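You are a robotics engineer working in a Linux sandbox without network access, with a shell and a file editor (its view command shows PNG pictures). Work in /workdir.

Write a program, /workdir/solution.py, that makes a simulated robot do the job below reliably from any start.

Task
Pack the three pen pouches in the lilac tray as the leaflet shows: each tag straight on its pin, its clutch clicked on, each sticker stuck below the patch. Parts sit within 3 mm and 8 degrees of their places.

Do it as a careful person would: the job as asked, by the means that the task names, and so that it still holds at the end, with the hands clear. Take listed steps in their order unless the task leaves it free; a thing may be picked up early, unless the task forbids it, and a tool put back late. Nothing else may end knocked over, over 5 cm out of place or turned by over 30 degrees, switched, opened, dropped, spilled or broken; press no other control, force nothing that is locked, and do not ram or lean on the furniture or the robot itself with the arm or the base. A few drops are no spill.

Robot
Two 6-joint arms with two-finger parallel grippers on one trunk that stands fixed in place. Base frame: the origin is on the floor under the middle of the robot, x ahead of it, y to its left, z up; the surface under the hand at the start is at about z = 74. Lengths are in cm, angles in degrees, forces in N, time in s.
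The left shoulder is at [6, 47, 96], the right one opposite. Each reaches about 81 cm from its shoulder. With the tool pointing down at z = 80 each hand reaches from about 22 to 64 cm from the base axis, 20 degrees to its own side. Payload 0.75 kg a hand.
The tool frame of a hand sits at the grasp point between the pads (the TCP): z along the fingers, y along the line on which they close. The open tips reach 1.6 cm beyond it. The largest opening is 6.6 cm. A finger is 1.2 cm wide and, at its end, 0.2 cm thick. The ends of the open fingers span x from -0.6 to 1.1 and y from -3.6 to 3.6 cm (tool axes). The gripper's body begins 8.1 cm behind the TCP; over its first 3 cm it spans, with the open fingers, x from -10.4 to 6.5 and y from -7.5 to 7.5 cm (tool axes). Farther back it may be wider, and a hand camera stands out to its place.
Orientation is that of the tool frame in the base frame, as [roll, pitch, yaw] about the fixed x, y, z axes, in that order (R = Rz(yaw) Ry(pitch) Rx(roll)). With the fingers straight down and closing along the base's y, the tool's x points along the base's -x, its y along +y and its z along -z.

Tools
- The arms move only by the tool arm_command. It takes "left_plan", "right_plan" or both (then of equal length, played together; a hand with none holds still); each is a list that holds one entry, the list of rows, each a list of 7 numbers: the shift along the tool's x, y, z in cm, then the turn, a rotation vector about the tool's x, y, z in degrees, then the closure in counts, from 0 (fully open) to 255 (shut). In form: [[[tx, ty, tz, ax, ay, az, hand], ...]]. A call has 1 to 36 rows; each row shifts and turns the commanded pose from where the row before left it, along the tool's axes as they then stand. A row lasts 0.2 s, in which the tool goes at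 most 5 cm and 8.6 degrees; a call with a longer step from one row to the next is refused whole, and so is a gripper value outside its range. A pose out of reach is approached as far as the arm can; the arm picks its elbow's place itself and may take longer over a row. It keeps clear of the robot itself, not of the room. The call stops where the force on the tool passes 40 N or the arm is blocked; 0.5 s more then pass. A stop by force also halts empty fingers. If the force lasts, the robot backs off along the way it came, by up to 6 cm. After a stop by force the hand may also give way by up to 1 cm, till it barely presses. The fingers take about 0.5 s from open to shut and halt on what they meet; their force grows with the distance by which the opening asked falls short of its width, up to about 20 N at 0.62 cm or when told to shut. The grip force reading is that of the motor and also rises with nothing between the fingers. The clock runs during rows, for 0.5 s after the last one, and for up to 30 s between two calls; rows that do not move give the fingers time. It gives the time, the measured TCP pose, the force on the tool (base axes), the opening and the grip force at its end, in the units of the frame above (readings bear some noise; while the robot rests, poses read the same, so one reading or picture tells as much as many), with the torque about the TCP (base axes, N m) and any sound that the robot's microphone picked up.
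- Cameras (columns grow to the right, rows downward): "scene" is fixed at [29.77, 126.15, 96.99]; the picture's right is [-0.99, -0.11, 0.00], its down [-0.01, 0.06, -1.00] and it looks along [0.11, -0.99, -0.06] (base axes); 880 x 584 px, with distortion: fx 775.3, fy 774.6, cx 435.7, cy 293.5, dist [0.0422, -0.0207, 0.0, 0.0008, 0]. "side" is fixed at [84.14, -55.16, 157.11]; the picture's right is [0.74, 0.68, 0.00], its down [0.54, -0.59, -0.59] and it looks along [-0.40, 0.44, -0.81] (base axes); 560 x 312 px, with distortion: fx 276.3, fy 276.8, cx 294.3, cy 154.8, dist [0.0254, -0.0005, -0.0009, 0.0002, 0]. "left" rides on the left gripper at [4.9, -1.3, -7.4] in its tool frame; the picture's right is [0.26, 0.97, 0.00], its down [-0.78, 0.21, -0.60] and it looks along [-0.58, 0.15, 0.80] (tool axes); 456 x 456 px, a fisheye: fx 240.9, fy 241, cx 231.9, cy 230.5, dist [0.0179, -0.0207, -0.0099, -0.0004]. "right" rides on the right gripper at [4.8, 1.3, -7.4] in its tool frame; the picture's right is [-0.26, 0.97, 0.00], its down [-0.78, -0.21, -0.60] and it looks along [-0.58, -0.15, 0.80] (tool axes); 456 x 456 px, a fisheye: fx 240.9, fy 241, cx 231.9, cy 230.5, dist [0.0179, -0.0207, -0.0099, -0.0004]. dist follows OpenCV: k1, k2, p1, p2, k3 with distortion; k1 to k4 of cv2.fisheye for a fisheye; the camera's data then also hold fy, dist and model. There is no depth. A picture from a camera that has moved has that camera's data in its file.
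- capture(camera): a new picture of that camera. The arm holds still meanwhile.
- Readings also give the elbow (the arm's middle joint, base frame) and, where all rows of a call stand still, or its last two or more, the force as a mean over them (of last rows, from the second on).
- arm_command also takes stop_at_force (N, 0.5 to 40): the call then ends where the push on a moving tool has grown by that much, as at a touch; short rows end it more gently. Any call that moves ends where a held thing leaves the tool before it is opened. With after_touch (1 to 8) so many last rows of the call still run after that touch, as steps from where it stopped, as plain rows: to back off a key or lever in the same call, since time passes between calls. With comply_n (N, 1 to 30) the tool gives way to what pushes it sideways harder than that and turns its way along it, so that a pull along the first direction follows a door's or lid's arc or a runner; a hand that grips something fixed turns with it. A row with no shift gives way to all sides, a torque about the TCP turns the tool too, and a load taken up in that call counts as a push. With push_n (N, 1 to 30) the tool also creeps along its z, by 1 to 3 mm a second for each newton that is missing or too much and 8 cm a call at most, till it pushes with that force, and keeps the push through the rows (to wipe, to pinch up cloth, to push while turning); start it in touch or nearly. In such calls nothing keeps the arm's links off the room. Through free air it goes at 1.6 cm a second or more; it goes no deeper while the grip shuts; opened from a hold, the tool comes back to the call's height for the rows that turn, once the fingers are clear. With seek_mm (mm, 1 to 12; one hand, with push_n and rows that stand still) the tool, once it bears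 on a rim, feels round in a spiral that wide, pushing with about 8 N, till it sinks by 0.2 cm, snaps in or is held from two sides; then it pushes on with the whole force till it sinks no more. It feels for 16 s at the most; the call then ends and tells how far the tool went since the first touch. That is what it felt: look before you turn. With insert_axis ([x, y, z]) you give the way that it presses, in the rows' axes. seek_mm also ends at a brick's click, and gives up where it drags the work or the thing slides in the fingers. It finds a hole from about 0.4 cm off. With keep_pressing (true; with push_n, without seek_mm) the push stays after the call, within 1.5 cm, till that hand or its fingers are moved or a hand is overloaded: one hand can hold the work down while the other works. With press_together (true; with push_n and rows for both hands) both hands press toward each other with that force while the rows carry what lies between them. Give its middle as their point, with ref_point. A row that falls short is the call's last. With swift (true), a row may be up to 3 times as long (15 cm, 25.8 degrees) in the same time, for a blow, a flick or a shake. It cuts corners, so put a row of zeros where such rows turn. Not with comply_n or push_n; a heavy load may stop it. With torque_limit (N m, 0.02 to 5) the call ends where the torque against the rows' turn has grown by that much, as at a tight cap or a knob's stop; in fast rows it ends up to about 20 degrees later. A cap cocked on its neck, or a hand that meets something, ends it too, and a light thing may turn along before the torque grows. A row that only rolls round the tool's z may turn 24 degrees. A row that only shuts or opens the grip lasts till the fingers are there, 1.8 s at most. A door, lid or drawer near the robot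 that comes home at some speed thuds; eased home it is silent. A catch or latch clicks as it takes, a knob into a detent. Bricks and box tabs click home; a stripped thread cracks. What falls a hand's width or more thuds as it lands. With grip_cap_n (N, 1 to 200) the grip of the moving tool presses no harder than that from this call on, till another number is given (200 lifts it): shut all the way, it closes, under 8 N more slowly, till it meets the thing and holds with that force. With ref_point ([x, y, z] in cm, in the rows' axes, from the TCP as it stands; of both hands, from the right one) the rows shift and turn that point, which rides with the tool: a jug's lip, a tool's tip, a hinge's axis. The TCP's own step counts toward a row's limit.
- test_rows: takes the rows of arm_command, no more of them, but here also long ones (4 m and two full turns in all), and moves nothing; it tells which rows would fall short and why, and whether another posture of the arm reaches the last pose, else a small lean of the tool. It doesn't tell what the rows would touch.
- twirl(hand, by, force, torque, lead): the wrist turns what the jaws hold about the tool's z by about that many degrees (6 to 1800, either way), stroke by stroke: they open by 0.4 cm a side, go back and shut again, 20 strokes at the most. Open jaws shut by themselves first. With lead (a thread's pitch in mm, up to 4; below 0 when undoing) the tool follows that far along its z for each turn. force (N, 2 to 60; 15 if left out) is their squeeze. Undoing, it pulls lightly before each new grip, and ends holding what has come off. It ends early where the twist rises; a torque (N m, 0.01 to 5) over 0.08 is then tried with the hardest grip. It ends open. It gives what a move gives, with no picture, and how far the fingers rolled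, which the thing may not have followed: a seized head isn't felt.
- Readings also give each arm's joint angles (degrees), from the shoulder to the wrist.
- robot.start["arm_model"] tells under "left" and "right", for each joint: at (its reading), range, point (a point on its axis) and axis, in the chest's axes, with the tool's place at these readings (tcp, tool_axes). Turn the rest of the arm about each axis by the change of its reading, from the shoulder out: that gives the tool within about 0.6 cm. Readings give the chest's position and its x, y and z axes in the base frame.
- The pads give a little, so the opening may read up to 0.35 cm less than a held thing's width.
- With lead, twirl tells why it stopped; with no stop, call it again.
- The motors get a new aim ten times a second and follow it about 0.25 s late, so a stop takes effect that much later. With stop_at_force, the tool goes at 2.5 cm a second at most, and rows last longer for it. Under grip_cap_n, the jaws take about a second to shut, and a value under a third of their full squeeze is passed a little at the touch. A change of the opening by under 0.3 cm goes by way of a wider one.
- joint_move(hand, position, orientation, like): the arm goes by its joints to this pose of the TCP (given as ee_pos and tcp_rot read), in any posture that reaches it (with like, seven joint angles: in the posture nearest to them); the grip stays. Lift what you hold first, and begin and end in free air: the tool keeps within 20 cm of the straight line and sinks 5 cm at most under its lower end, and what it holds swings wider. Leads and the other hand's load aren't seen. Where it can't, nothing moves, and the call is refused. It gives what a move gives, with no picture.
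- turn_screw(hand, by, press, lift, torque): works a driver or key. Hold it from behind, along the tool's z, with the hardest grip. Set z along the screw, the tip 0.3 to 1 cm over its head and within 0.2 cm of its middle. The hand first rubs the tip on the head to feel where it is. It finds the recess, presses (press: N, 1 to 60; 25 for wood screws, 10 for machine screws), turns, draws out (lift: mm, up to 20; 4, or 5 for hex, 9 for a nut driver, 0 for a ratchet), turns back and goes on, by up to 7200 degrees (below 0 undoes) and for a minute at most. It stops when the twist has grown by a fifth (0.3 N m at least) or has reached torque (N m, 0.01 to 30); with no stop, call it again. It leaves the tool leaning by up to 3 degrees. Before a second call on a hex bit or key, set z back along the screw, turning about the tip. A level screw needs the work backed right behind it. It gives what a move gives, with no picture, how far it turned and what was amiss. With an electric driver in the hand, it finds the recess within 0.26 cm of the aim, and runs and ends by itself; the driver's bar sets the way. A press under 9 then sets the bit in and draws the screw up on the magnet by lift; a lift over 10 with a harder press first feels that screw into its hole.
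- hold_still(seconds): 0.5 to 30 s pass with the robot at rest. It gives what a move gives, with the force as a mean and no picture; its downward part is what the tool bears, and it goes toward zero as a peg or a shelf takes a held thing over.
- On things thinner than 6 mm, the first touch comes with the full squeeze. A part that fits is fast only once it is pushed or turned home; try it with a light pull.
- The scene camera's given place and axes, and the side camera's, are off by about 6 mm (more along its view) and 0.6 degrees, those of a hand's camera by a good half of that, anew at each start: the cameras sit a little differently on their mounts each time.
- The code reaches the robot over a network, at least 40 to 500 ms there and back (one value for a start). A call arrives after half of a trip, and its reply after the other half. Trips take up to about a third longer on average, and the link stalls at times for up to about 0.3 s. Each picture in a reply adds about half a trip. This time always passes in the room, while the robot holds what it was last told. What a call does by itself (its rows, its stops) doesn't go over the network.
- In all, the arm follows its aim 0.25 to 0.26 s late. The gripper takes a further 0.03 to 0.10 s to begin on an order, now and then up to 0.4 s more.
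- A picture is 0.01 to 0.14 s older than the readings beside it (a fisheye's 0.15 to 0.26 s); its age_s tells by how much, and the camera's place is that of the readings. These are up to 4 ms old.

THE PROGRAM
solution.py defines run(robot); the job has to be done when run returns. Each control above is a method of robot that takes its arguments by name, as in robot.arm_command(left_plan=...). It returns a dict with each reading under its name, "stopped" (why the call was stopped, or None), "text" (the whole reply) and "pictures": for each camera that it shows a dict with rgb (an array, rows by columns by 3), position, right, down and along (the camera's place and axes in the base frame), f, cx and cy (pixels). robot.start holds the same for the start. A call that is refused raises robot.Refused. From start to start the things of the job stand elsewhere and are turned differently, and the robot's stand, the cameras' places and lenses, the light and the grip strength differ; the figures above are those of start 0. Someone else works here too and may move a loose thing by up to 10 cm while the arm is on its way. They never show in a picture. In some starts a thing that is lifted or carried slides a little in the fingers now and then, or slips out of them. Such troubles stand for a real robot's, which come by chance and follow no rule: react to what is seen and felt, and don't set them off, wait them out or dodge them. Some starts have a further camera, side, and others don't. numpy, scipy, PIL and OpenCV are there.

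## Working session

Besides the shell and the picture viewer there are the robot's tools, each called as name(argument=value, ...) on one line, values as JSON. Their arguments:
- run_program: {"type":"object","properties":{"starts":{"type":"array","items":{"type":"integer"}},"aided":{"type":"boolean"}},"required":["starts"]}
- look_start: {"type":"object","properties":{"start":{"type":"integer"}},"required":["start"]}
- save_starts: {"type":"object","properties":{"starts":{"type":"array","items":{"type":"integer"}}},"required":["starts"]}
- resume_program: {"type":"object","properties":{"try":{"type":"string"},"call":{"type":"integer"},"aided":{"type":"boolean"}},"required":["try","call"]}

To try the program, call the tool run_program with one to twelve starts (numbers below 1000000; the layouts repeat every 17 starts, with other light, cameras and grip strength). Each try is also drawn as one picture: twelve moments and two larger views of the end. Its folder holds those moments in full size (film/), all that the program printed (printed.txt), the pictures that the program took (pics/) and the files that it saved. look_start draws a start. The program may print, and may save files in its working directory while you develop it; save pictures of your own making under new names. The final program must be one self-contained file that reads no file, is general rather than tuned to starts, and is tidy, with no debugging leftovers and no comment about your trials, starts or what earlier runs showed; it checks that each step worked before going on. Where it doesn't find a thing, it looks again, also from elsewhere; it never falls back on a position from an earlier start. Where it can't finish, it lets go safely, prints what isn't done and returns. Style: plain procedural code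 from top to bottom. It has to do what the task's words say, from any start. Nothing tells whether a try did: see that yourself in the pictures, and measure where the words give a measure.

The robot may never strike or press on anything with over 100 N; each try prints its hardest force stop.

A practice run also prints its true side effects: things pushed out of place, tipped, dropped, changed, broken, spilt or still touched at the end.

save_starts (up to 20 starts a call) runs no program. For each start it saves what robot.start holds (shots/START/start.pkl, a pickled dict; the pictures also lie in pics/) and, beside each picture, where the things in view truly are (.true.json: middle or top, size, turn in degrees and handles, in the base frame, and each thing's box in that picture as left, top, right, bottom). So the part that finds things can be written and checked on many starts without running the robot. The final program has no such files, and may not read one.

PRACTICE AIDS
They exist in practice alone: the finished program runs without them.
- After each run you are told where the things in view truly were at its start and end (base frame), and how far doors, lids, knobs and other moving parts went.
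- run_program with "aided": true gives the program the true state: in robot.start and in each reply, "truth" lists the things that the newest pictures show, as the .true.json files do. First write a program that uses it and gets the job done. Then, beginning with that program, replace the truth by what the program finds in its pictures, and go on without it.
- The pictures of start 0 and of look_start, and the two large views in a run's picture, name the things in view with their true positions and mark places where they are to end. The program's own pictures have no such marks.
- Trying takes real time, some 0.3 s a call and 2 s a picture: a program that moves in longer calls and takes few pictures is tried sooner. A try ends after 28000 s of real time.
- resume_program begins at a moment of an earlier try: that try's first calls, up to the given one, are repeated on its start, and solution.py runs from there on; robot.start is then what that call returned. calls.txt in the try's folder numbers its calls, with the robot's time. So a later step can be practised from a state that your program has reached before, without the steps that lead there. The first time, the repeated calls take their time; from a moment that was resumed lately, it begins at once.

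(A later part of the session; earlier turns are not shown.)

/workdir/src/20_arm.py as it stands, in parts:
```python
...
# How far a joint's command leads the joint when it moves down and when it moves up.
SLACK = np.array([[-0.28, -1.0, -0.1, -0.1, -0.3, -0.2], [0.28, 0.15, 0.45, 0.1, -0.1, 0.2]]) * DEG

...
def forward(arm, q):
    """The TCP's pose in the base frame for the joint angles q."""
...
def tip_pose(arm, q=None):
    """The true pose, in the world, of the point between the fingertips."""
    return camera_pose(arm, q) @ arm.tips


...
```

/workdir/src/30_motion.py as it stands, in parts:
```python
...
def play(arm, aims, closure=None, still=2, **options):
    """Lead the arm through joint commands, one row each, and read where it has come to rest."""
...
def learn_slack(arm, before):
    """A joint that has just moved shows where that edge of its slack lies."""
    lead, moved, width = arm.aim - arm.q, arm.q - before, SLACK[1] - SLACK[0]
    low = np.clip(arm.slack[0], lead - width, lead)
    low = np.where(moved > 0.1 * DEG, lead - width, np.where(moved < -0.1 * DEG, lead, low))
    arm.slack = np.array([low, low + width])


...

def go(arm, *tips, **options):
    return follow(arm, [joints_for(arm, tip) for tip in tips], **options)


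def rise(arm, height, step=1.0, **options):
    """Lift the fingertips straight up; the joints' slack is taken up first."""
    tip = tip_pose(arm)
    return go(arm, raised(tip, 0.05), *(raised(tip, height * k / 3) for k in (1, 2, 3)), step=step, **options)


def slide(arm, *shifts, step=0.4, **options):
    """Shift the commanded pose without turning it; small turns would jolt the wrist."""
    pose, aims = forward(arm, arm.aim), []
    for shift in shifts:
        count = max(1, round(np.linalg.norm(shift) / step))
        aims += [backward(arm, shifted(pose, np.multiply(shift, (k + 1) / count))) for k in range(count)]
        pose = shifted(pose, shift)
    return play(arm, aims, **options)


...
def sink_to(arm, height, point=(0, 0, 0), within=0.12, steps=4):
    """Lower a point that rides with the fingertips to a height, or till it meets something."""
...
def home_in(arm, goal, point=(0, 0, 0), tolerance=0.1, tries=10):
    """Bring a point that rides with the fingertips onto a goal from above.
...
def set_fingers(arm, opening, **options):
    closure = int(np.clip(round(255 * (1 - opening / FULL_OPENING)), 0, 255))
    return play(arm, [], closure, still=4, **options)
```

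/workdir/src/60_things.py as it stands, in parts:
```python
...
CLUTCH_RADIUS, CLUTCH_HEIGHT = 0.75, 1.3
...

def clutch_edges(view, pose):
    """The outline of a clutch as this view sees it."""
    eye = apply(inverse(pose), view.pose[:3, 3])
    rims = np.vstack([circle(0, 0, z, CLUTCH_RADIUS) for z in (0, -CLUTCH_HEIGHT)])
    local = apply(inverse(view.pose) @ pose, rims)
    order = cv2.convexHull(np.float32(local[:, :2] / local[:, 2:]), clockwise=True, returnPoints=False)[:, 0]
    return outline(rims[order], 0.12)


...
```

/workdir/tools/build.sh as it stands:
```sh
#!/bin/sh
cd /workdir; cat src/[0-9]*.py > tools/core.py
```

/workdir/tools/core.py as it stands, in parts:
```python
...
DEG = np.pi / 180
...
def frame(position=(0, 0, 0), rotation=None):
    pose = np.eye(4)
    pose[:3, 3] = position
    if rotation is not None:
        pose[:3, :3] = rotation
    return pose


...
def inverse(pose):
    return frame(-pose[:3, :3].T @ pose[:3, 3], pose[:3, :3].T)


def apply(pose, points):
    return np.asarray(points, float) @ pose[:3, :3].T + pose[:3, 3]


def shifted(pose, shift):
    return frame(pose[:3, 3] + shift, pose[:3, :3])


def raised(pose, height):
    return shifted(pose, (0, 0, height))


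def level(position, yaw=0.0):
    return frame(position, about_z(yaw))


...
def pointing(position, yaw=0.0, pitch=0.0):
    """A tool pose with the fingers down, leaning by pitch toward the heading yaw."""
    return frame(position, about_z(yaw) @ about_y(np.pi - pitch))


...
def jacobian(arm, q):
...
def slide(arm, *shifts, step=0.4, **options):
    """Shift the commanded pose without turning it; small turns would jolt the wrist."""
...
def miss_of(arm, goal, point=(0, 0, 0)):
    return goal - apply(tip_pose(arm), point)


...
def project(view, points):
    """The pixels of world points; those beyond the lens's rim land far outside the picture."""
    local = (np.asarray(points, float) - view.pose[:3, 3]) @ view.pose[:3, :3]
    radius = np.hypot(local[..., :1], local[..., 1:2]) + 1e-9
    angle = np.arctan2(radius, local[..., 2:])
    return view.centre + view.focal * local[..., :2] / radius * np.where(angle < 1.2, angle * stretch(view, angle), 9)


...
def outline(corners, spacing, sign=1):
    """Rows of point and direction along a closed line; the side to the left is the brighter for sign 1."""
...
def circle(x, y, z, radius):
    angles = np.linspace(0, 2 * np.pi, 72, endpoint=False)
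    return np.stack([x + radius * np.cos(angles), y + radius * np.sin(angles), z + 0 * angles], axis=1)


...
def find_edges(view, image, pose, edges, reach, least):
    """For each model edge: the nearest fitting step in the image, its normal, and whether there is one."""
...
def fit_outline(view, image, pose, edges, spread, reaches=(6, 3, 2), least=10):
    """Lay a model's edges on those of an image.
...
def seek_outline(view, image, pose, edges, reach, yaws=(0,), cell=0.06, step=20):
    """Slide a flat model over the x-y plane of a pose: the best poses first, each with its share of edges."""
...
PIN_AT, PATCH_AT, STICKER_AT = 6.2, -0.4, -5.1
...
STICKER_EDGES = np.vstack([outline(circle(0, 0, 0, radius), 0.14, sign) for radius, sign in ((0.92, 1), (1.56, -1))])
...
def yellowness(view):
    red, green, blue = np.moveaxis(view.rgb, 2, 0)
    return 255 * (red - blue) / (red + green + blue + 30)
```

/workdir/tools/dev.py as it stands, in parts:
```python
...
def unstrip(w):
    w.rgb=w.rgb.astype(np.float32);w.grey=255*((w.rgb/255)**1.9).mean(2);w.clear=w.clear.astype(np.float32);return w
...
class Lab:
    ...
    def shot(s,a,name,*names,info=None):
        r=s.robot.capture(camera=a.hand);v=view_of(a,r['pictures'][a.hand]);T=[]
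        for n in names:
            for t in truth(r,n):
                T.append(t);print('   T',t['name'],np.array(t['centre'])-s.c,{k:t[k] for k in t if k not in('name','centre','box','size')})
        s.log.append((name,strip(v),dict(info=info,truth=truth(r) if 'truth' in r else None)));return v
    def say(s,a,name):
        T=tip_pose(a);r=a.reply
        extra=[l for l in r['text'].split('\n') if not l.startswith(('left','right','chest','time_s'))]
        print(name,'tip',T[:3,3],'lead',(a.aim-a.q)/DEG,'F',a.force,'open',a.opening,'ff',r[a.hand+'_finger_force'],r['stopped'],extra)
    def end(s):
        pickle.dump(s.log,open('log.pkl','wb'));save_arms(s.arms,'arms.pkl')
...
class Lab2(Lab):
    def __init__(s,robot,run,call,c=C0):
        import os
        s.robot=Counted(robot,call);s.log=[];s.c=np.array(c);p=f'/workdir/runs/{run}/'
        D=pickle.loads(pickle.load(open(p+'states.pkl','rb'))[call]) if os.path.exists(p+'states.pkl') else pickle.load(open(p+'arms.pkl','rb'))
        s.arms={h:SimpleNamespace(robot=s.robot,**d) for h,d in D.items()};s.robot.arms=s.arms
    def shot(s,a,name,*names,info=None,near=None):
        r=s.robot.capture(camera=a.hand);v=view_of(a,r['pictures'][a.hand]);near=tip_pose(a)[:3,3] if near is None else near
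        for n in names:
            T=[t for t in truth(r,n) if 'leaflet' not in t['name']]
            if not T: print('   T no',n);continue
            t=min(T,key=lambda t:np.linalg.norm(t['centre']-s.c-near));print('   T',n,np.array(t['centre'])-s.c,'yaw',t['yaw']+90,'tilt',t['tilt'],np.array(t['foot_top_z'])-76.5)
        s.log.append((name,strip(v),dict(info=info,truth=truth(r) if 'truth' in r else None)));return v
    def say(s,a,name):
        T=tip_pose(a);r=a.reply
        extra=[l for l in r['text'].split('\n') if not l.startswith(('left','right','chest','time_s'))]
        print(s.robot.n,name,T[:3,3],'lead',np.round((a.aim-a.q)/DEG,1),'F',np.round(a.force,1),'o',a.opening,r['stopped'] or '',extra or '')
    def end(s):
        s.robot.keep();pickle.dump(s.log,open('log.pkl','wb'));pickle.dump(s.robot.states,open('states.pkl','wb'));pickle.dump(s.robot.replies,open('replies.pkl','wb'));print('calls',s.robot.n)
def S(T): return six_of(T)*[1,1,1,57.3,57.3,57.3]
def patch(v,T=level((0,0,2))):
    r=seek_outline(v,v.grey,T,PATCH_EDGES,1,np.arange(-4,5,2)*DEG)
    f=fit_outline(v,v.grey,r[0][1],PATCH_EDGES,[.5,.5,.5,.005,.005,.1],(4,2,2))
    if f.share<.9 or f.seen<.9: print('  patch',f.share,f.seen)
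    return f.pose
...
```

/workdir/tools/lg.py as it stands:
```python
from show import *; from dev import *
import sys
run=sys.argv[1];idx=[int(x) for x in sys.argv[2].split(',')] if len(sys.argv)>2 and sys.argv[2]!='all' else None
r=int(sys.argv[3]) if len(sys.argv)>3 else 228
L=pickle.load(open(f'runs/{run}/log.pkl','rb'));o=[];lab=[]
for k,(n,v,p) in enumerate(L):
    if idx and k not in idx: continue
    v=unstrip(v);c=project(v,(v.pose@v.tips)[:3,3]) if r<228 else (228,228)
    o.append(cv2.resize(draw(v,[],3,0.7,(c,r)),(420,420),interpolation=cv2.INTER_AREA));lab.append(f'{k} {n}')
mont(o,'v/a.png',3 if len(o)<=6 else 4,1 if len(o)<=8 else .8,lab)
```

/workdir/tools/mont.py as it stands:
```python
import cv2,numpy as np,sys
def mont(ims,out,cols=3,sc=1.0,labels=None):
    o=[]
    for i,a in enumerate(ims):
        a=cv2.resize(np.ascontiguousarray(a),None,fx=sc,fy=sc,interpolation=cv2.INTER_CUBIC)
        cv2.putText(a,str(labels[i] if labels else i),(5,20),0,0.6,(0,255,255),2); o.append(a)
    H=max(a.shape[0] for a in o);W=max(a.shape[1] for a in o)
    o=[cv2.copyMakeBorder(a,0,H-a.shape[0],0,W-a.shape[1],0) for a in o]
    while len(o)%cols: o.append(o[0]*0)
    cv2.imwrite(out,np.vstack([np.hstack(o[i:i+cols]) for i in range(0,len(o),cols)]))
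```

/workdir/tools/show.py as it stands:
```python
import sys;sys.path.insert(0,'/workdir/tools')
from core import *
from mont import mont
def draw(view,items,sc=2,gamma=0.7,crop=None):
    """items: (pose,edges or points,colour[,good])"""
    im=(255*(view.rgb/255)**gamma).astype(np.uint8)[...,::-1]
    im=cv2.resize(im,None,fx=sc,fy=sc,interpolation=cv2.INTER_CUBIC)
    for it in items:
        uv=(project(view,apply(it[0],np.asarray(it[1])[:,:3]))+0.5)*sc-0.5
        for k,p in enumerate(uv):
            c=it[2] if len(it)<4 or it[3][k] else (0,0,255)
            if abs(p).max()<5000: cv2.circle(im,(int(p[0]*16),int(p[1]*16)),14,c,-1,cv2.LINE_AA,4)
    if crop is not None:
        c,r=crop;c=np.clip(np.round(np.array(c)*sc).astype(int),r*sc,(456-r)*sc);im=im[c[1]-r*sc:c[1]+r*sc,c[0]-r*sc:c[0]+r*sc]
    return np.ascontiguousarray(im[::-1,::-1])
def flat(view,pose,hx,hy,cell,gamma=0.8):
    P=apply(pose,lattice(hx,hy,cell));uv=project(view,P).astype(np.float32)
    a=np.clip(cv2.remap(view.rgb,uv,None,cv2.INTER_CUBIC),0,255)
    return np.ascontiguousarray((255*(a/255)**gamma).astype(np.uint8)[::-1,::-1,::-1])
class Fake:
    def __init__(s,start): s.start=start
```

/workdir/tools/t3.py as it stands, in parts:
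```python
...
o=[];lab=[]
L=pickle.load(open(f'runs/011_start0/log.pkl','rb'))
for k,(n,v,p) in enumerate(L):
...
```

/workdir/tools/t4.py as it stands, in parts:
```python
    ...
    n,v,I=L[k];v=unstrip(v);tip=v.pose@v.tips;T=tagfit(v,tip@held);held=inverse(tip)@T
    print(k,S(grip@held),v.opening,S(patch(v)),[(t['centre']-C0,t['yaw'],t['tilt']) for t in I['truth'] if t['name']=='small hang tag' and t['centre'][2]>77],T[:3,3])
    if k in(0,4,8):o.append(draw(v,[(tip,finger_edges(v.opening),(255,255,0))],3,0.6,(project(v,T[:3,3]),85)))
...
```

View /workdir/v/a.png

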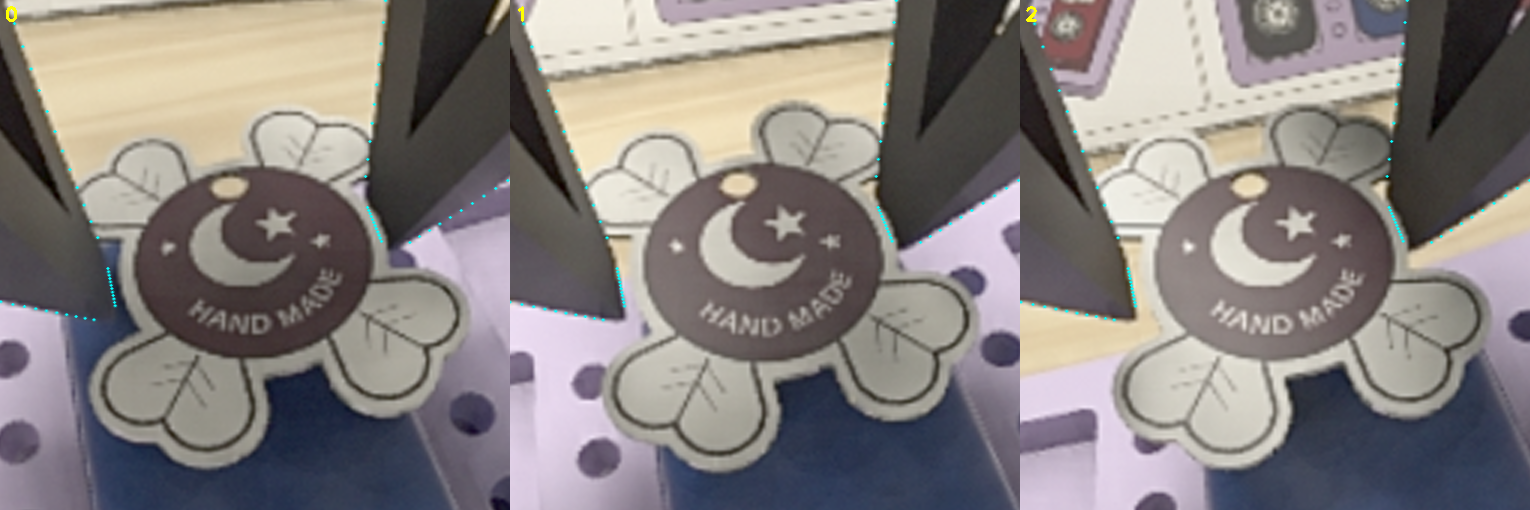

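```bash
cd /workdir; cat > tools/t6.py <<'E'
from dev import *
import sys
X=[];Y=[];Q=[]
for run in sys.argv[1:]:
    R=pickle.load(open(f'runs/{run}/replies.pkl','rb'));St=pickle.load(open(f'runs/{run}/states.pkl','rb'))
    for n,r in R.items():
        if 'stopped' not in r or 'right_ee_pos' not in r: continue
        a=SimpleNamespace(**pickle.loads(St[n])['right'])
        F=np.r_[np.array(r.get('right_mean force',r['right_wrist_force']))/100,r['right_wrist_torque']]
        X.append((a.aim-a.q)/DEG);Y.append(-jacobian(a,a.q).T@F);Q.append(a.q/DEG)
X=np.array(X);Y=np.array(Y)
for j in range(6):
    c=np.polyfit(X[:,j],Y[:,j],1);print(j,c,np.std(Y[:,j]-np.polyval(c,X[:,j])),X[:,j].min(),X[:,j].max(),Y[:,j].min(),Y[:,j].max())
print(np.hstack([X,Y])[:40])
E
python3 tools/t6.py 022_start0
```

```text
0 [ 0.12 -0.06] 0.16316214763607229 -0.7806447487330651 0.41040594063639946 -0.46368025276172536 0.33898029640333394
1 [2.63 1.44] 0.5698984263755791 -1.7469506232994205 0.7656166739672812 -3.35351692907326 3.8594454399069753
2 [ 1.53 -0.46] 0.7885111744589268 -0.28037198724768364 1.5941534953234537 -2.0599296265412423 2.401691584521858
3 [-0.12 -0.1 ] 0.07805004584193193 -1.140004615705519 -0.41537875108908945 -0.1557436334403399 0.1670346406465116
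4 [0.28 0.25] 0.3211751867019322 -1.3999590077832678 -0.13409424937599218 -0.8835398759839281 0.6636321184456194
5 [ 0.08 -0.03] 0.04829036491982214 -0.5778963058663518 0.7977336676238787 -0.09518172737424187 0.09772805687270364
[[-0.21  0.17  0.86 -0.82 -0.56  0.38 -0.31  1.94  1.29 -0.13  0.22 -0.07]
 [-0.19  0.24  0.71 -0.82 -0.44  0.49 -0.08  2.03  1.45 -0.05  0.29 -0.08]
 [-0.2   0.21  0.73 -0.8  -0.49  0.41 -0.27  1.8   1.37 -0.06  0.33 -0.02]
 [-0.19  0.27  0.55 -0.81 -0.39  0.49 -0.07  1.68  0.94 -0.03  0.02 -0.05]
 [-0.18  0.25  0.65 -0.84 -0.59  0.54  0.16  1.63  0.68  0.08 -0.17  0.03]
 [-0.18  0.32  0.63 -0.77 -0.56  0.61 -0.14  1.78  1.01 -0.    0.05  0.02]
 [-0.16  0.25  0.68 -0.82 -0.6   0.66  0.03  1.7   0.77 -0.01 -0.13  0.  ]
 [-0.15  0.32  0.71 -0.84 -0.51  0.76 -0.3   2.26  1.01  0.   -0.14  0.06]
 [ 0.41 -1.61  0.19 -0.66 -0.57 -0.05  0.17 -2.97 -1.35 -0.1   0.14 -0.09]
 [-0.14 -0.09  0.92 -0.83 -0.51  0.18 -0.36  1.96  1.75 -0.09  0.59 -0.05]
 [-0.13  0.15  0.62 -0.83 -0.5   0.51 -0.1   1.73  0.74  0.03 -0.11  0.06]
 [-0.12  0.23  0.65 -0.8  -0.41  0.45 -0.08  2.11  1.47  0.08  0.3   0.05]
 [-0.15  0.15  0.72 -0.88 -0.45  0.26 -0.16  1.7   1.16 -0.09  0.17 -0.08]
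 [-0.15  0.14  0.66 -0.83 -0.34  0.32 -0.17  2.03  1.48 -0.    0.32 -0.02]
 [-0.14  0.23  0.48 -0.84 -0.28  0.41 -0.21  2.22  1.7   0.04  0.46  0.  ]
 [-0.11  0.17  0.54 -0.78 -0.37  0.44  0.01  1.52  0.61  0.03 -0.19  0.02]
 [-0.11  0.24  0.53 -0.83 -0.37  0.54 -0.27  1.95  1.07 -0.04  0.04  0.06]
 [ 0.38 -1.66 -0.09 -0.73 -0.21 -0.14  0.34 -2.99 -1.51 -0.04  0.03 -0.09]
 [-0.22 -0.06  1.05 -0.76 -0.57  0.26 -0.25  1.98  1.6  -0.    0.45  0.01]
 [-0.18  0.17  0.66 -0.74 -0.3   0.39 -0.03  1.93  1.39  0.1   0.29  0.04]
 [-0.17  0.1   0.7  -0.76 -0.45  0.44  0.03  1.49  0.5   0.04 -0.24  0.05]
 [-0.22  0.15  0.5  -0.74 -0.24  0.12 -0.46  1.82  1.74 -0.09  0.61 -0.05]
 [-0.23  0.19  0.54 -0.71 -0.38  0.15  0.01  1.81  0.8   0.03 -0.11  0.02]
 [-0.22  0.2   0.59 -0.75 -0.37  0.26 -0.04  1.92  1.13  0.03  0.1  -0.  ]
 [-0.2   0.24  0.55 -0.8  -0.39  0.32 -0.14  1.89  1.1   0.01  0.09 -0.  ]
 [-0.17  0.19  0.58 -0.76 -0.32  0.41 -0.12  1.94  1.11  0.03  0.08  0.02]
 [-0.17  0.39  0.58 -0.77 -0.47  0.46  0.01  2.56  0.74  0.1  -0.46  0.03]
 [ 0.28 -1.66  0.23 -0.82 -0.55  0.49  0.12 -2.59 -1.18 -0.05  0.11 -0.05]
 [-0.08 -0.02  0.96 -1.07 -0.55  0.8  -0.14  1.87  1.31 -0.06  0.26 -0.09]
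 [-0.06  0.13  0.85 -0.9  -0.39  0.76 -0.03  2.1   1.65  0.12  0.43  0.06]
 [-0.05  0.15  0.77 -0.95 -0.31  0.73 -0.07  2.03  1.46  0.11  0.31  0.06]
 [-0.17  0.07  0.67 -0.97 -0.31  0.5  -0.45  1.86  1.82 -0.13  0.66 -0.06]
 [-0.28 -0.08  0.81 -0.93 -0.43  0.33 -0.23  1.5   0.27 -0.13 -0.36 -0.07]
 [-0.28 -0.07  1.09 -0.96 -0.45  0.41 -0.4   2.01  1.39 -0.11  0.31 -0.06]
 [-0.28 -0.02  1.11 -0.95 -0.53  0.51 -0.42  2.08  1.46 -0.05  0.31 -0.03]
 [-0.38 -0.13  1.21 -0.93 -0.61  0.3  -0.16  1.76  1.08 -0.05  0.12 -0.06]
 [-0.33 -0.18  1.32 -0.93 -0.58  0.29 -0.24  2.05  1.45 -0.03  0.3  -0.04]
 [-0.45 -0.11  1.3  -0.95 -0.7   0.3  -0.28  1.89  1.28 -0.1   0.23 -0.05]
 [-0.4  -0.14  1.32 -1.01 -0.72  0.38 -0.12  1.65  0.75 -0.05 -0.08 -0.03]
 [-0.48 -0.2   1.59 -0.95 -0.88  0.29 -0.36  2.18  1.59 -0.06  0.37 -0.04]]
```

```bash
cd /workdir
python3 - <<'E'
p='src/20_arm.py';s=open(p).read()
s=s.replace("SLACK = np.array([[-0.28, -1.0, -0.1, -0.1, -0.3, -0.2], [0.28, 0.15, 0.45, 0.1, -0.1, 0.2]]) * DEG","SLACK = np.array([[-0.28, -1.55, -0.3, -0.1, -0.3, -0.2], [0.28, 0.15, 0.45, 0.1, -0.1, 0.2]]) * DEG")
open(p,'w').write(s)
p='src/30_motion.py';s=open(p).read()
s=s.replace('''def go(arm, *tips, **options):
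''','''def go(arm, *tips, **options):
    arm.meant = tips[-1][:3, :3]
''')
s=s.replace("    tip = tip_pose(arm)\n    return go(arm, raised(tip, 0.05)","    tip = frame(tip_pose(arm)[:3, 3], arm.meant)\n    return go(arm, raised(tip, 0.05)")
s=s.replace('''    pose, aims = forward(arm, arm.aim), []
''','''    pose, aims, before = forward(arm, arm.aim), [], arm.q
''').replace('''    return play(arm, aims, **options)
''','''    arrived = play(arm, aims, **options)
    if arrived and len(shifts) == 1 and abs(arm.force).max() < 6:
        learn_slack(arm, before)
    return arrived
''')
open(p,'w').write(s)
p='tools/dev.py';s=open(p).read()
s=s.replace(";s.robot.arms=s.arms\n",""";s.robot.arms=s.arms
        for a in s.arms.values():
            if not hasattr(a,'meant'): a.meant=tip_pose(a)[:3,:3]
""")
open(p,'w').write(s)
E
sh tools/build.sh
cat > solution.py <<'E'
import sys;sys.path.insert(0,'/workdir/tools')
from dev import *
def run(robot):
    L=Lab2(robot,'022_start0',89);a=L.arms['right']
    set_fingers(a,5.4);L.say(a,'open');L.shot(a,'open','hang tag');rise(a,2.5);L.say(a,'risen');L.shot(a,'after','hang tag')
    K=level((2.5,-27.3,-0.3));grip=pointing((0,0,-0.8),0,10*DEG);G=K@grip
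    go(a,raised(tip_pose(a),3),raised(G,8),raised(G,3));set_fingers(a,3.2);L.shot(a,'over clutch','clutch')
    home_in(a,G[:3,3]+(0,0,1.3),tolerance=0.1);sink_to(a,G[2,3]);L.say(a,'down');L.shot(a,'at clutch','clutch')
    set_fingers(a,0);L.say(a,'shut');L.shot(a,'shut','clutch');rise(a,3);L.say(a,'risen')
    H=level((PIN_AT,0,3.4))@grip
    go(a,raised(tip_pose(a),4),raised(H,5),raised(H,2));L.say(a,'over pin');v=L.shot(a,'over pin','clutch');print(S(patch(v)))
    L.end()
E
```

```text
(no output)
```

resume_program(try="022_start0", call=89, aided=true)

```text
start 0: the program ran to its end; ended at 210 s after 17 calls; force stops 0; side effects: tag clutch is still touched; tag clutch does not stay where it was left; picture: runs/023_start0/film.png
truly, at the start (base frame, cm): black pen pouch middle [42.1, 14.0, 77.0], turned -88.0 degrees; small hang tag middle [35.9, -31.5, 76.2], turned -87.0 degrees; domed sticker middle [35.9, -46.1, 76.3], turned -90.0 degrees; blue pen pouch middle [42.5, 5.5, 77.0], turned -91.0 degrees; small hang tag middle [42.5, -31.5, 76.2], turned -94.0 degrees; domed sticker middle [42.5, -46.1, 76.3], turned -90.0 degrees; red pen pouch middle [47.0, 30.0, 76.1], turned -83.0 degrees; small hang tag middle [49.1, -31.5, 76.2], turned -88.0 degrees; domed sticker middle [49.1, -46.1, 76.3], turned -90.0 degrees; pin clutch middle [45.8, -39.8, 75.5], turned 151.0 degrees; pin clutch middle [31.9, -47.5, 75.5], turned 128.0 degrees; pin clutch middle [59.0, -52.7, 74.6], turned -105.0 degrees; lilac packing tray middle [43.3, -12.5, 75.7], turned -90.0 degrees; green work board middle [42.5, -12.5, 75.0], turned -90.0 degrees
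truly, at the end (base frame, cm): black pen pouch middle [42.1, 14.0, 77.0], turned -88.0 degrees; small hang tag middle [35.9, -31.5, 76.2], turned -87.0 degrees; domed sticker middle [35.9, -46.1, 76.3], turned -90.0 degrees; blue pen pouch middle [43.5, -12.4, 77.4], turned -90.0 degrees; small hang tag middle [48.4, -12.5, 78.6], turned -91.0 degrees; domed sticker middle [42.5, -46.1, 76.3], turned -90.0 degrees; red pen pouch middle [47.0, 30.0, 76.1], turned -83.0 degrees; small hang tag middle [49.1, -31.5, 76.2], turned -88.0 degrees; domed sticker middle [49.1, -46.1, 76.3], turned -90.0 degrees; pin clutch middle [49.9, -13.0, 81.1], turned 150.0 degrees; pin clutch middle [31.9, -47.5, 75.5], turned 129.0 degrees; pin clutch middle [59.0, -52.7, 74.6], turned -105.0 degrees; lilac packing tray middle [43.3, -12.5, 75.7], turned -90.0 degrees; green work board middle [42.5, -12.5, 75.0], turned -90.0 degrees; tagging leaflet middle [76.0, -7.2, 87.3], turned -101.0 degrees; blue work board middle [53.0, -12.5, 53.1], turned -90.0 degrees
90 open [5.38 0.02 1.88] lead [-0.2  0.2  0.7 -0.8 -0.5  0.7] F [-0.8 -0.4  3.3] o 5.4  
   T hang tag [5.1 0.  2.1] yaw -1.0 tilt 0 [2.  2.1]
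92 risen [5.15 0.22 4.08] lead [ 0.3 -1.4 -0.1 -0.6 -0.1  0. ] F [ 2.5  1.6 -5.2] o 5.4  
   T hang tag [5.1 0.  2.1] yaw -1.0 tilt 0 [2.  2.1]
   T clutch [  2.5 -27.3  -1. ] yaw 241.0 tilt 0 [-1.6 -0.3]
100 down [  2.5  -27.32  -1.09] lead [-0.4  0.1  0.2 -1.9 -0.3  1.5] F [-3.   0.3  3.2] o 3.21  
   T clutch [  2.5 -27.3  -1. ] yaw 241.0 tilt 0 [-1.6 -0.3]
102 shut [  2.53 -27.34  -1.1 ] lead [-0.4  0.1  0.2 -1.9 -0.2  1.4] F [-2.1 -0.2  4.1] o 1.43  
   T clutch [  2.5 -27.3  -0.9] yaw 241.0 tilt 0 [-1.6 -0.3]
104 risen [  2.92 -27.27   2.34] lead [ 0.1 -1.2 -0.1 -1.6 -0.   1.2] F [ 1.7  0.  -5.8] o 1.43  
105 over pin [ 6.62 -0.51  4.52] lead [-0.   0.1  1.2 -0.9 -0.7  0.7] F [1.  0.9 3.6] o 1.43  
   T clutch [ 6.6 -0.5  4.6] yaw 240.0 tilt 2 [3.9 5.3]
  patch 1.0 0.6714285714285714
[ 0.17  0.05  1.98 -0.   -0.   -0.37]
calls 106
```

```bash
cd /workdir; R=$(ls runs | tail -1); python3 tools/lg.py $R all 130
```

```text
(no output)
```

View /workdir/v/a.png

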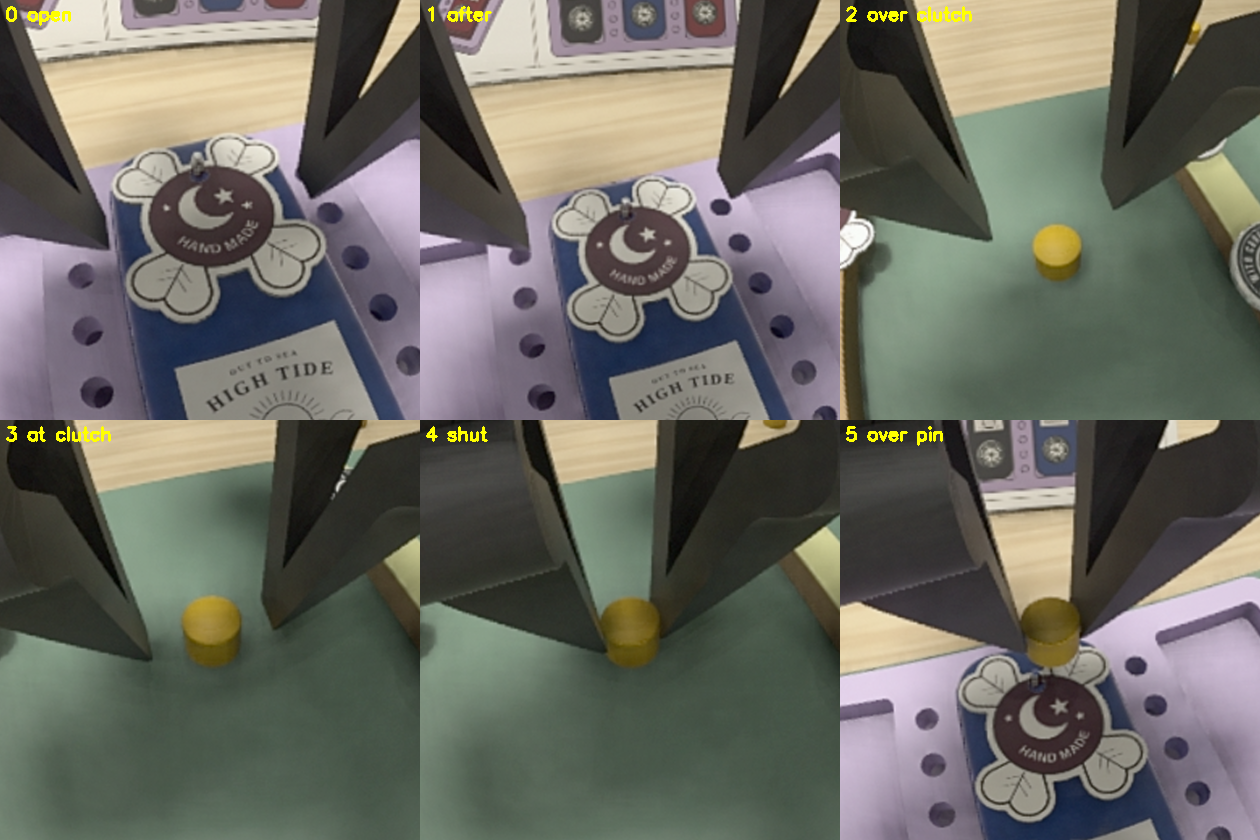

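```bash
cd /workdir; cat > tools/t4.py <<'E'
from show import *; from dev import *
L=pickle.load(open(f'runs/023_start0/log.pkl','rb'));o=[];o2=[]
for k,p in((3,(2.5,-27.3,-.3)),(4,(2.5,-27.3,-.3)),(5,(6.6,-.5,5.25))):
    n,v,I=L[k];v=unstrip(v);T=level(p)
    pts=np.vstack([circle(0,0,0,.75)[::3],circle(0,0,-1.3,.75)[::3]])
    o.append(draw(v,[(T,pts,(0,255,0))],8,0.7,(project(v,apply(T,(0,0,-.6))),32)))
    w=copy.copy(v);w.rgb=np.repeat(np.clip(yellowness(v)*1.5,0,255)[...,None],3,2);o2.append(draw(w,[],8,1,(project(v,apply(T,(0,0,-.6))),32)))
mont(o+o2,'v/a.png',3,1)
E
python3 tools/t4.py
```

```text
(no output)
```

View /workdir/v/a.png

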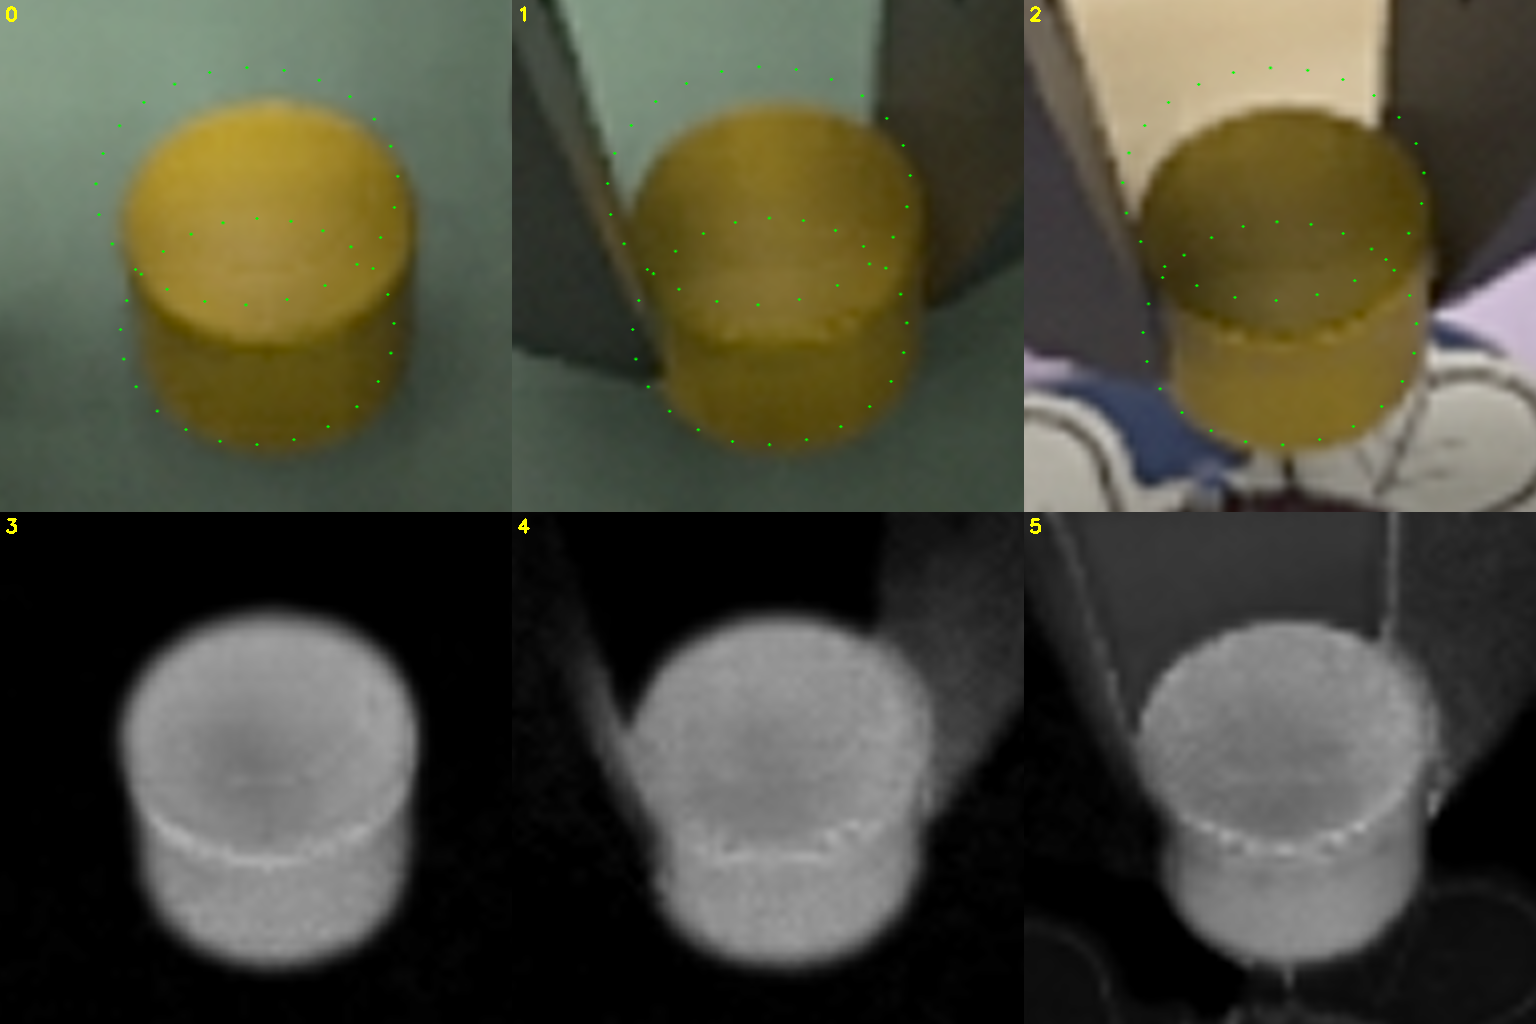

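```bash
cd /workdir; cat > tools/t4.py <<'E'
from show import *; from dev import *
V=[]
L=pickle.load(open(f'runs/023_start0/log.pkl','rb'))
for k in(2,3,4): V.append((unstrip(L[k][1]),np.array((2.5,-27.3,-.3))))
for n,v,p in pickle.load(open(f'runs/011_start0/log.pkl','rb')):
    if n=='clutch': V.append((unstrip(v),p))
def yl(v):
    l=255*(v.rgb/255)**1.9;return (l[...,0]+l[...,1])/2-3*l[...,2]
def edges(view,pose,r0,r1,h):
    rims=np.vstack([circle(0,0,-1.3,r0),circle(0,0,-h,r1)]+[circle(0,0,-h*f*f,r1*f) for f in(.3,.6,.8)])
    local=apply(inverse(view.pose)@pose,rims)
    order=cv2.convexHull(np.float32(local[:,:2]/local[:,2:]),clockwise=True,returnPoints=False)[:,0]
    return outline(rims[order],0.08)
for v,p in V:
    T=level(p);im=yl(v);s=np.array([.75,.75,.25])
    for it in range(3):
        E=edges(v,T,*s);T=fit_outline(v,im,T,E,[.3,.3,0,0,0,0],(4,2),5).pose
        E=edges(v,T,*s);tg,nr,fd,vis=find_edges(v,im,T,E,2,5)
        def res(x):
            Tx=shifted(T,(x[0],x[1],0));uv=project(v,apply(Tx,edges(v,Tx,*x[2:])[:,:3])).astype(np.float32)
            return np.r_[[cv2.pointPolygonTest(uv,tuple(map(float,t)),True) for t in tg[fd]],(x[2:]-(.75,.75,.25))*3]
        r=least_squares(res,np.r_[0.001,0.001,s],diff_step=None,jac=lambda x:np.array([(res(x+d)-res(x-d))/.02 for d in np.eye(5)*.01]).T,loss='soft_l1',f_scale=.3);s=r.x[2:];T=shifted(T,(*r.x[:2],0))
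    d=v.pose[:3,3]-p;print(T[:3,3]-p,np.round(s,3),fd.mean().round(2),r.fun.std().round(2),'elev',np.round(np.arcsin(d[2]/np.linalg.norm(d))/DEG),np.linalg.norm(d).round(1))
E
python3 tools/t4.py
```

```text
[-0.07 -0.1   0.  ] [0.76 0.73 0.18] 0.99 0.21 elev 58.0 12.0
[-0.09 -0.08  0.  ] [0.76 0.75 0.21] 1.0 0.15 elev 52.0 9.6
[-0.12 -0.06  0.  ] [0.71 0.76 0.18] 0.44 0.15 elev 52.0 9.6
[-0.01  0.05  0.  ] [0.79 0.76 0.22] 0.38 1.04 elev 84.0 11.1
[ 0.16  0.17 -0.  ] [0.69 0.73 0.28] 1.0 0.15 elev 83.0 11.4
[ 0.1  0.2 -0. ] [ 0.67  0.71 -0.12] 1.0 0.39 elev 73.0 11.0
[-0.01  0.13  0.  ] [ 0.68  0.71 -0.08] 1.0 0.62 elev 67.0 10.9
[ 0.24 -0.04  0.  ] [0.77 0.75 0.21] 1.0 0.17 elev 41.0 11.1
```

```bash
cd /workdir; python3 - <<'E'
p='src/60_things.py';s=open(p).read()
i=s.index('def clutch_edges')
s=s[:i]+'''CLUTCH_HULL = np.vstack([circle(0, 0, -CLUTCH_HEIGHT, CLUTCH_RADIUS)]
                        + [circle(0, 0, -0.2 * part ** 2, CLUTCH_RADIUS * part) for part in (0.3, 0.6, 0.8, 1)])


def silhouette(view, pose, hull, spacing=0.08):
    """The outline of a convex body as this view sees it."""
    local = apply(inverse(view.pose) @ pose, hull)
    order = cv2.convexHull(np.float32(local[:, :2] / local[:, 2:]), clockwise=True, returnPoints=False)[:, 0]
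    return outline(hull[order], spacing)


def yellowness(view):
    red, green, blue = np.moveaxis(255 * (view.rgb / 255) ** 1.9, 2, 0)
    return (red + green) / 2 - 3 * blue


'''
open(p,'w').write(s)
E
sh tools/build.sh
cat >> tools/dev.py <<'E'
def clfit(v,T,spread=[.3,.3,.04,.02,.02,0]):
    w=copy.copy(v);w.clear=np.ones_like(v.clear);im=yellowness(v)
    for rs in((8,4),(3,2)):
        f=fit_outline(w,im,T,silhouette(v,T,CLUTCH_HULL),spread,rs,1.5);T=f.pose
    if f.share<.8: print('  clutch',f.share)
    return T
E
cat > solution.py <<'E'
import sys;sys.path.insert(0,'/workdir/tools')
from dev import *
def run(robot):
    L=Lab2(robot,'023_start0',106);a=L.arms['right']
    grip=pointing((0,0,-0.8),0,10*DEG);held=inverse(grip)
    v=L.shot(a,'over','clutch');K=clfit(v,tip_pose(a)@held);held=inverse(tip_pose(a))@K;P=patch(v);print(S(K),S(grip@held))
    foot=apply(held,(0,0,-1.3));pin=apply(P,(PIN_AT,0,0))
    home_in(a,pin+(0,0,1.45),foot,tolerance=0.04);L.shot(a,'homed','clutch')
    f0=a.force[2]
    for k in range(16):
        slide(a,(0,0,-0.25));L.say(a,str(-miss_of(a,pin,foot)))
        if a.force[2]>f0+22 or 'click' in a.reply['text']: break
    L.shot(a,'pressed','clutch','blue pen','tray')
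    L.end()
E
```

```text
(no output)
```

resume_program(try="023_start0", call=106, aided=true)

```text
start 0: the program ran to its end; ended at 263 s after 29 calls; force stops 0; side effects: tag clutch is still touched; swing tag is still touched; picture: runs/024_start0/film.png
truly, at the start (base frame, cm): black pen pouch middle [42.1, 14.0, 77.0], turned -88.0 degrees; small hang tag middle [35.9, -31.5, 76.2], turned -87.0 degrees; domed sticker middle [35.9, -46.1, 76.3], turned -90.0 degrees; blue pen pouch middle [42.5, 5.5, 77.0], turned -91.0 degrees; small hang tag middle [42.5, -31.5, 76.2], turned -94.0 degrees; domed sticker middle [42.5, -46.1, 76.3], turned -90.0 degrees; red pen pouch middle [47.0, 30.0, 76.1], turned -83.0 degrees; small hang tag middle [49.1, -31.5, 76.2], turned -88.0 degrees; domed sticker middle [49.1, -46.1, 76.3], turned -90.0 degrees; pin clutch middle [45.8, -39.8, 75.5], turned 151.0 degrees; pin clutch middle [31.9, -47.5, 75.5], turned 128.0 degrees; pin clutch middle [59.0, -52.7, 74.6], turned -105.0 degrees; lilac packing tray middle [43.3, -12.5, 75.7], turned -90.0 degrees; green work board middle [42.5, -12.5, 75.0], turned -90.0 degrees
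truly, at the end (base frame, cm): black pen pouch middle [42.1, 14.0, 77.0], turned -88.0 degrees; small hang tag middle [35.9, -31.5, 76.2], turned -87.0 degrees; domed sticker middle [35.9, -46.1, 76.3], turned -90.0 degrees; blue pen pouch middle [43.7, -12.2, 77.4], turned -90.0 degrees; small hang tag middle [48.6, -12.2, 78.6], turned -90.0 degrees; domed sticker middle [42.5, -46.1, 76.3], turned -90.0 degrees; red pen pouch middle [47.0, 30.0, 76.1], turned -83.0 degrees; small hang tag middle [49.1, -31.5, 76.2], turned -88.0 degrees; domed sticker middle [49.1, -46.1, 76.3], turned -90.0 degrees; pin clutch middle [49.9, -12.2, 79.3], turned 152.0 degrees; pin clutch middle [31.9, -47.5, 75.5], turned 129.0 degrees; pin clutch middle [59.0, -52.7, 74.6], turned -105.0 degrees; lilac packing tray middle [43.5, -12.4, 75.7], turned -90.0 degrees; green work board middle [42.5, -12.5, 75.0], turned -90.0 degrees; tagging leaflet middle [76.0, -7.2, 87.3], turned -101.0 degrees; blue work board middle [53.0, -12.5, 53.1], turned -90.0 degrees
   T clutch [ 6.6 -0.5  4.6] yaw 240.0 tilt 2 [3.9 5.3]
  patch 1.0 0.6714285714285714
[ 6.55 -0.5   5.2  -3.32 -1.04 -1.03] [-0.07  0.01 -0.12 -2.56 -0.75  0.01]
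   T clutch [6.4 0.  4.3] yaw 239.0 tilt 1 [3.7 5. ]
119 [ 0.   -0.04  1.31] [6.42 0.02 3.94] lead [-0.4 -0.1  1.2 -0.9 -0.9  0.1] F [-1.2 -0.4  3. ] o 1.41  
120 [ 0.05 -0.02  1.18] [6.47 0.04 3.81] lead [-0.4  0.   1.3 -0.9 -0.9  0.2] F [-0.4 -0.   3.4] o 1.41  
121 [ 0.06 -0.01  0.88] [6.48 0.06 3.51] lead [-0.3 -0.1  1.3 -0.9 -1.   0.2] F [-1.3 -0.4  3.2] o 1.41  
122 [ 0.08 -0.01  0.61] [6.49 0.05 3.24] lead [-0.3 -0.   1.2 -0.9 -0.8  0.3] F [1.  0.8 3.4] o 1.41  
123 [ 0.07 -0.01  0.45] [6.49 0.05 3.07] lead [-0.3  0.1  1.2 -0.9 -0.9  0.3] F [1.6 1.2 3.3] o 1.41  
124 [ 0.1  -0.01  0.23] [6.52 0.05 2.86] lead [-0.3  0.1  1.2 -0.8 -0.9  0.4] F [1.2 1.5 3.9] o 1.41  
125 [0.09 0.01 0.08] [6.5  0.07 2.71] lead [-0.4  0.2  1.2 -0.9 -0.9  0.4] F [-0.3  0.3  5.3] o 1.41  ['heard: snap']
126 [0.13 0.02 0.06] [6.55 0.08 2.69] lead [-0.4  0.5  1.2 -0.8 -1.   0.3] F [2.1 1.8 9.4] o 1.41  
127 [0.22 0.02 0.06] [6.63 0.08 2.69] lead [-0.3  0.7  1.2 -0.7 -1.   0.2] F [ 0.4  0.9 11.6] o 1.41  
128 [0.26 0.05 0.03] [6.67 0.11 2.65] lead [-0.3  1.   1.1 -0.7 -1.   0.3] F [ 1.1  1.6 12.4] o 1.41  
129 [0.3  0.1  0.02] [6.71 0.16 2.65] lead [-0.3  1.2  1.1 -0.7 -1.1  0.4] F [-2.8 -1.7 13.7] o 1.41  
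130 [ 0.37  0.11 -0.19] [6.78 0.16 2.44] lead [-0.3  1.2  1.2 -0.7 -1.1  0.4] F [-3.7 -2.9 14.1] o 1.41  
131 [ 0.4   0.15 -0.38] [6.81 0.2  2.24] lead [-0.3  1.2  1.3 -0.7 -1.1  0.5] F [-3.8 -3.1 14.2] o 1.41  
132 [ 0.42  0.17 -0.39] [6.83 0.23 2.23] lead [-0.3  1.5  1.2 -0.7 -1.2  0.4] F [-2.1 -1.5 16. ] o 1.41  
133 [ 0.46  0.2  -0.39] [6.86 0.26 2.24] lead [-0.3  1.8  1.2 -0.7 -1.3  0.5] F [-5.5 -4.5 18. ] o 1.41  
134 [ 0.49  0.22 -0.4 ] [6.9  0.27 2.23] lead [-0.3  2.   1.3 -0.7 -1.5  0.5] F [-5.2 -3.5 21.1] o 1.41  
   T clutch [6.6 0.3 2.8] yaw 242.0 tilt 1 [2.1 3.5]
   T blue pen [0.4 0.3 0.9] yaw 0.0 tilt 1 [-1.3  3.1]
   T tray [ 0.2  0.1 -0.8] yaw 0.0 tilt 0 [-1.6  0. ]
calls 135
```

```bash
cd /workdir
python3 -c "
import pickle;r=pickle.load(open('runs/024_start0/replies.pkl','rb'))[125];print(list(r));print(r['text'][-300:])"
cat >> tools/dev.py <<'E'
def stfit(v,T,spread=[.5,.5,.3,.05,.05,0]):
    r=seek_outline(v,v.grey,T,STICKER_EDGES,1)
    f=fit_outline(v,v.grey,r[0][1],STICKER_EDGES,spread,(4,2,2))
    if f.share<.85: print('  sticker',f.share,f.seen)
    return f.pose
E
cat > solution.py <<'E'
import sys;sys.path.insert(0,'/workdir/tools')
from dev import *
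def run(robot):
    L=Lab2(robot,'024_start0',125);a=L.arms['right']
    set_fingers(a,3);L.say(a,'open');rise(a,3);L.shot(a,'after','clutch')
    T=level((-0.8,-33.6,-0.1));grip=pointing((0,0,-0.32),0,0);G=T@grip
    go(a,raised(tip_pose(a),3),raised(G,8),raised(G,2.5));set_fingers(a,4.8);T=stfit(L.shot(a,'over'),T,[.5,.5,.3,0,0,0]);print(S(T));G=T@grip
    home_in(a,G[:3,3]+(0,0,0.9),tolerance=0.1);sink_to(a,G[2,3]);L.say(a,'down')
    set_fingers(a,0);L.say(a,'shut');v=L.shot(a,'shut','sticker');T=stfit(v,T);held=inverse(tip_pose(a))@T;print(S(grip@held))
    for k in range(3):
        rise(a,.6);L.say(a,'risen')
    rise(a,2);v=L.shot(a,'lifted','sticker');held=inverse(tip_pose(a))@stfit(v,tip_pose(a)@held);print(S(grip@held))
    H=level((STICKER_AT,0,2.3))@grip
    go(a,raised(tip_pose(a),4),raised(H,5),raised(H,2));v=L.shot(a,'over pouch','sticker');P=patch(v);print(S(P));held=inverse(tip_pose(a))@stfit(v,tip_pose(a)@held);print(S(grip@held))
    foot=apply(held,(0,0,-.3));spot=apply(P,(STICKER_AT,0,0))
    home_in(a,spot+(0,0,.8),foot,tolerance=0.07);f0=a.force[2]
    for k in range(8):
        slide(a,(0,0,-0.25));L.say(a,str(-miss_of(a,spot,foot)))
        if a.force[2]>f0+4: break
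    L.shot(a,'down','sticker');set_fingers(a,4.8);L.say(a,'open');rise(a,2.5);v=L.shot(a,'after','sticker')
    print(S(inverse(patch(v))@stfit(v,P@frame((STICKER_AT,0,.3)))))
    L.end()
E
```

```text
['stopped', 'text', 'time_s', 'left_ee_pos', 'left_tcp_rot', 'left_wrist_force', 'left_mean force', 'left_wrist_torque', 'left_opening', 'left_finger_force', 'left_joint angles', 'left_elbow', 'right_ee_pos', 'right_tcp_rot', 'right_wrist_force', 'right_mean force', 'right_wrist_torque', 'right_opening', 'right_finger_force', 'right_joint angles', 'right_elbow', "right joints allow a turn about the tool's z of", 'chest position', 'chest axes', 'heard']
finger_force: 19.8
right_joint angles: [40.2, 48.8, 0.0, 62.3, -9.4, 65.6, 48.2]
right_elbow: [26.27, -30.1, 111.38]
right joints allow a turn about the tool's z of: [120.0, -220.0]
chest position: [-0.0, -0.0, 95.99]
chest axes: [[1.0, 0.0, 0.0001], [0.0, 1.0, 0.0], [-0.0001, 0.0, 1.0]]
heard: snap
```

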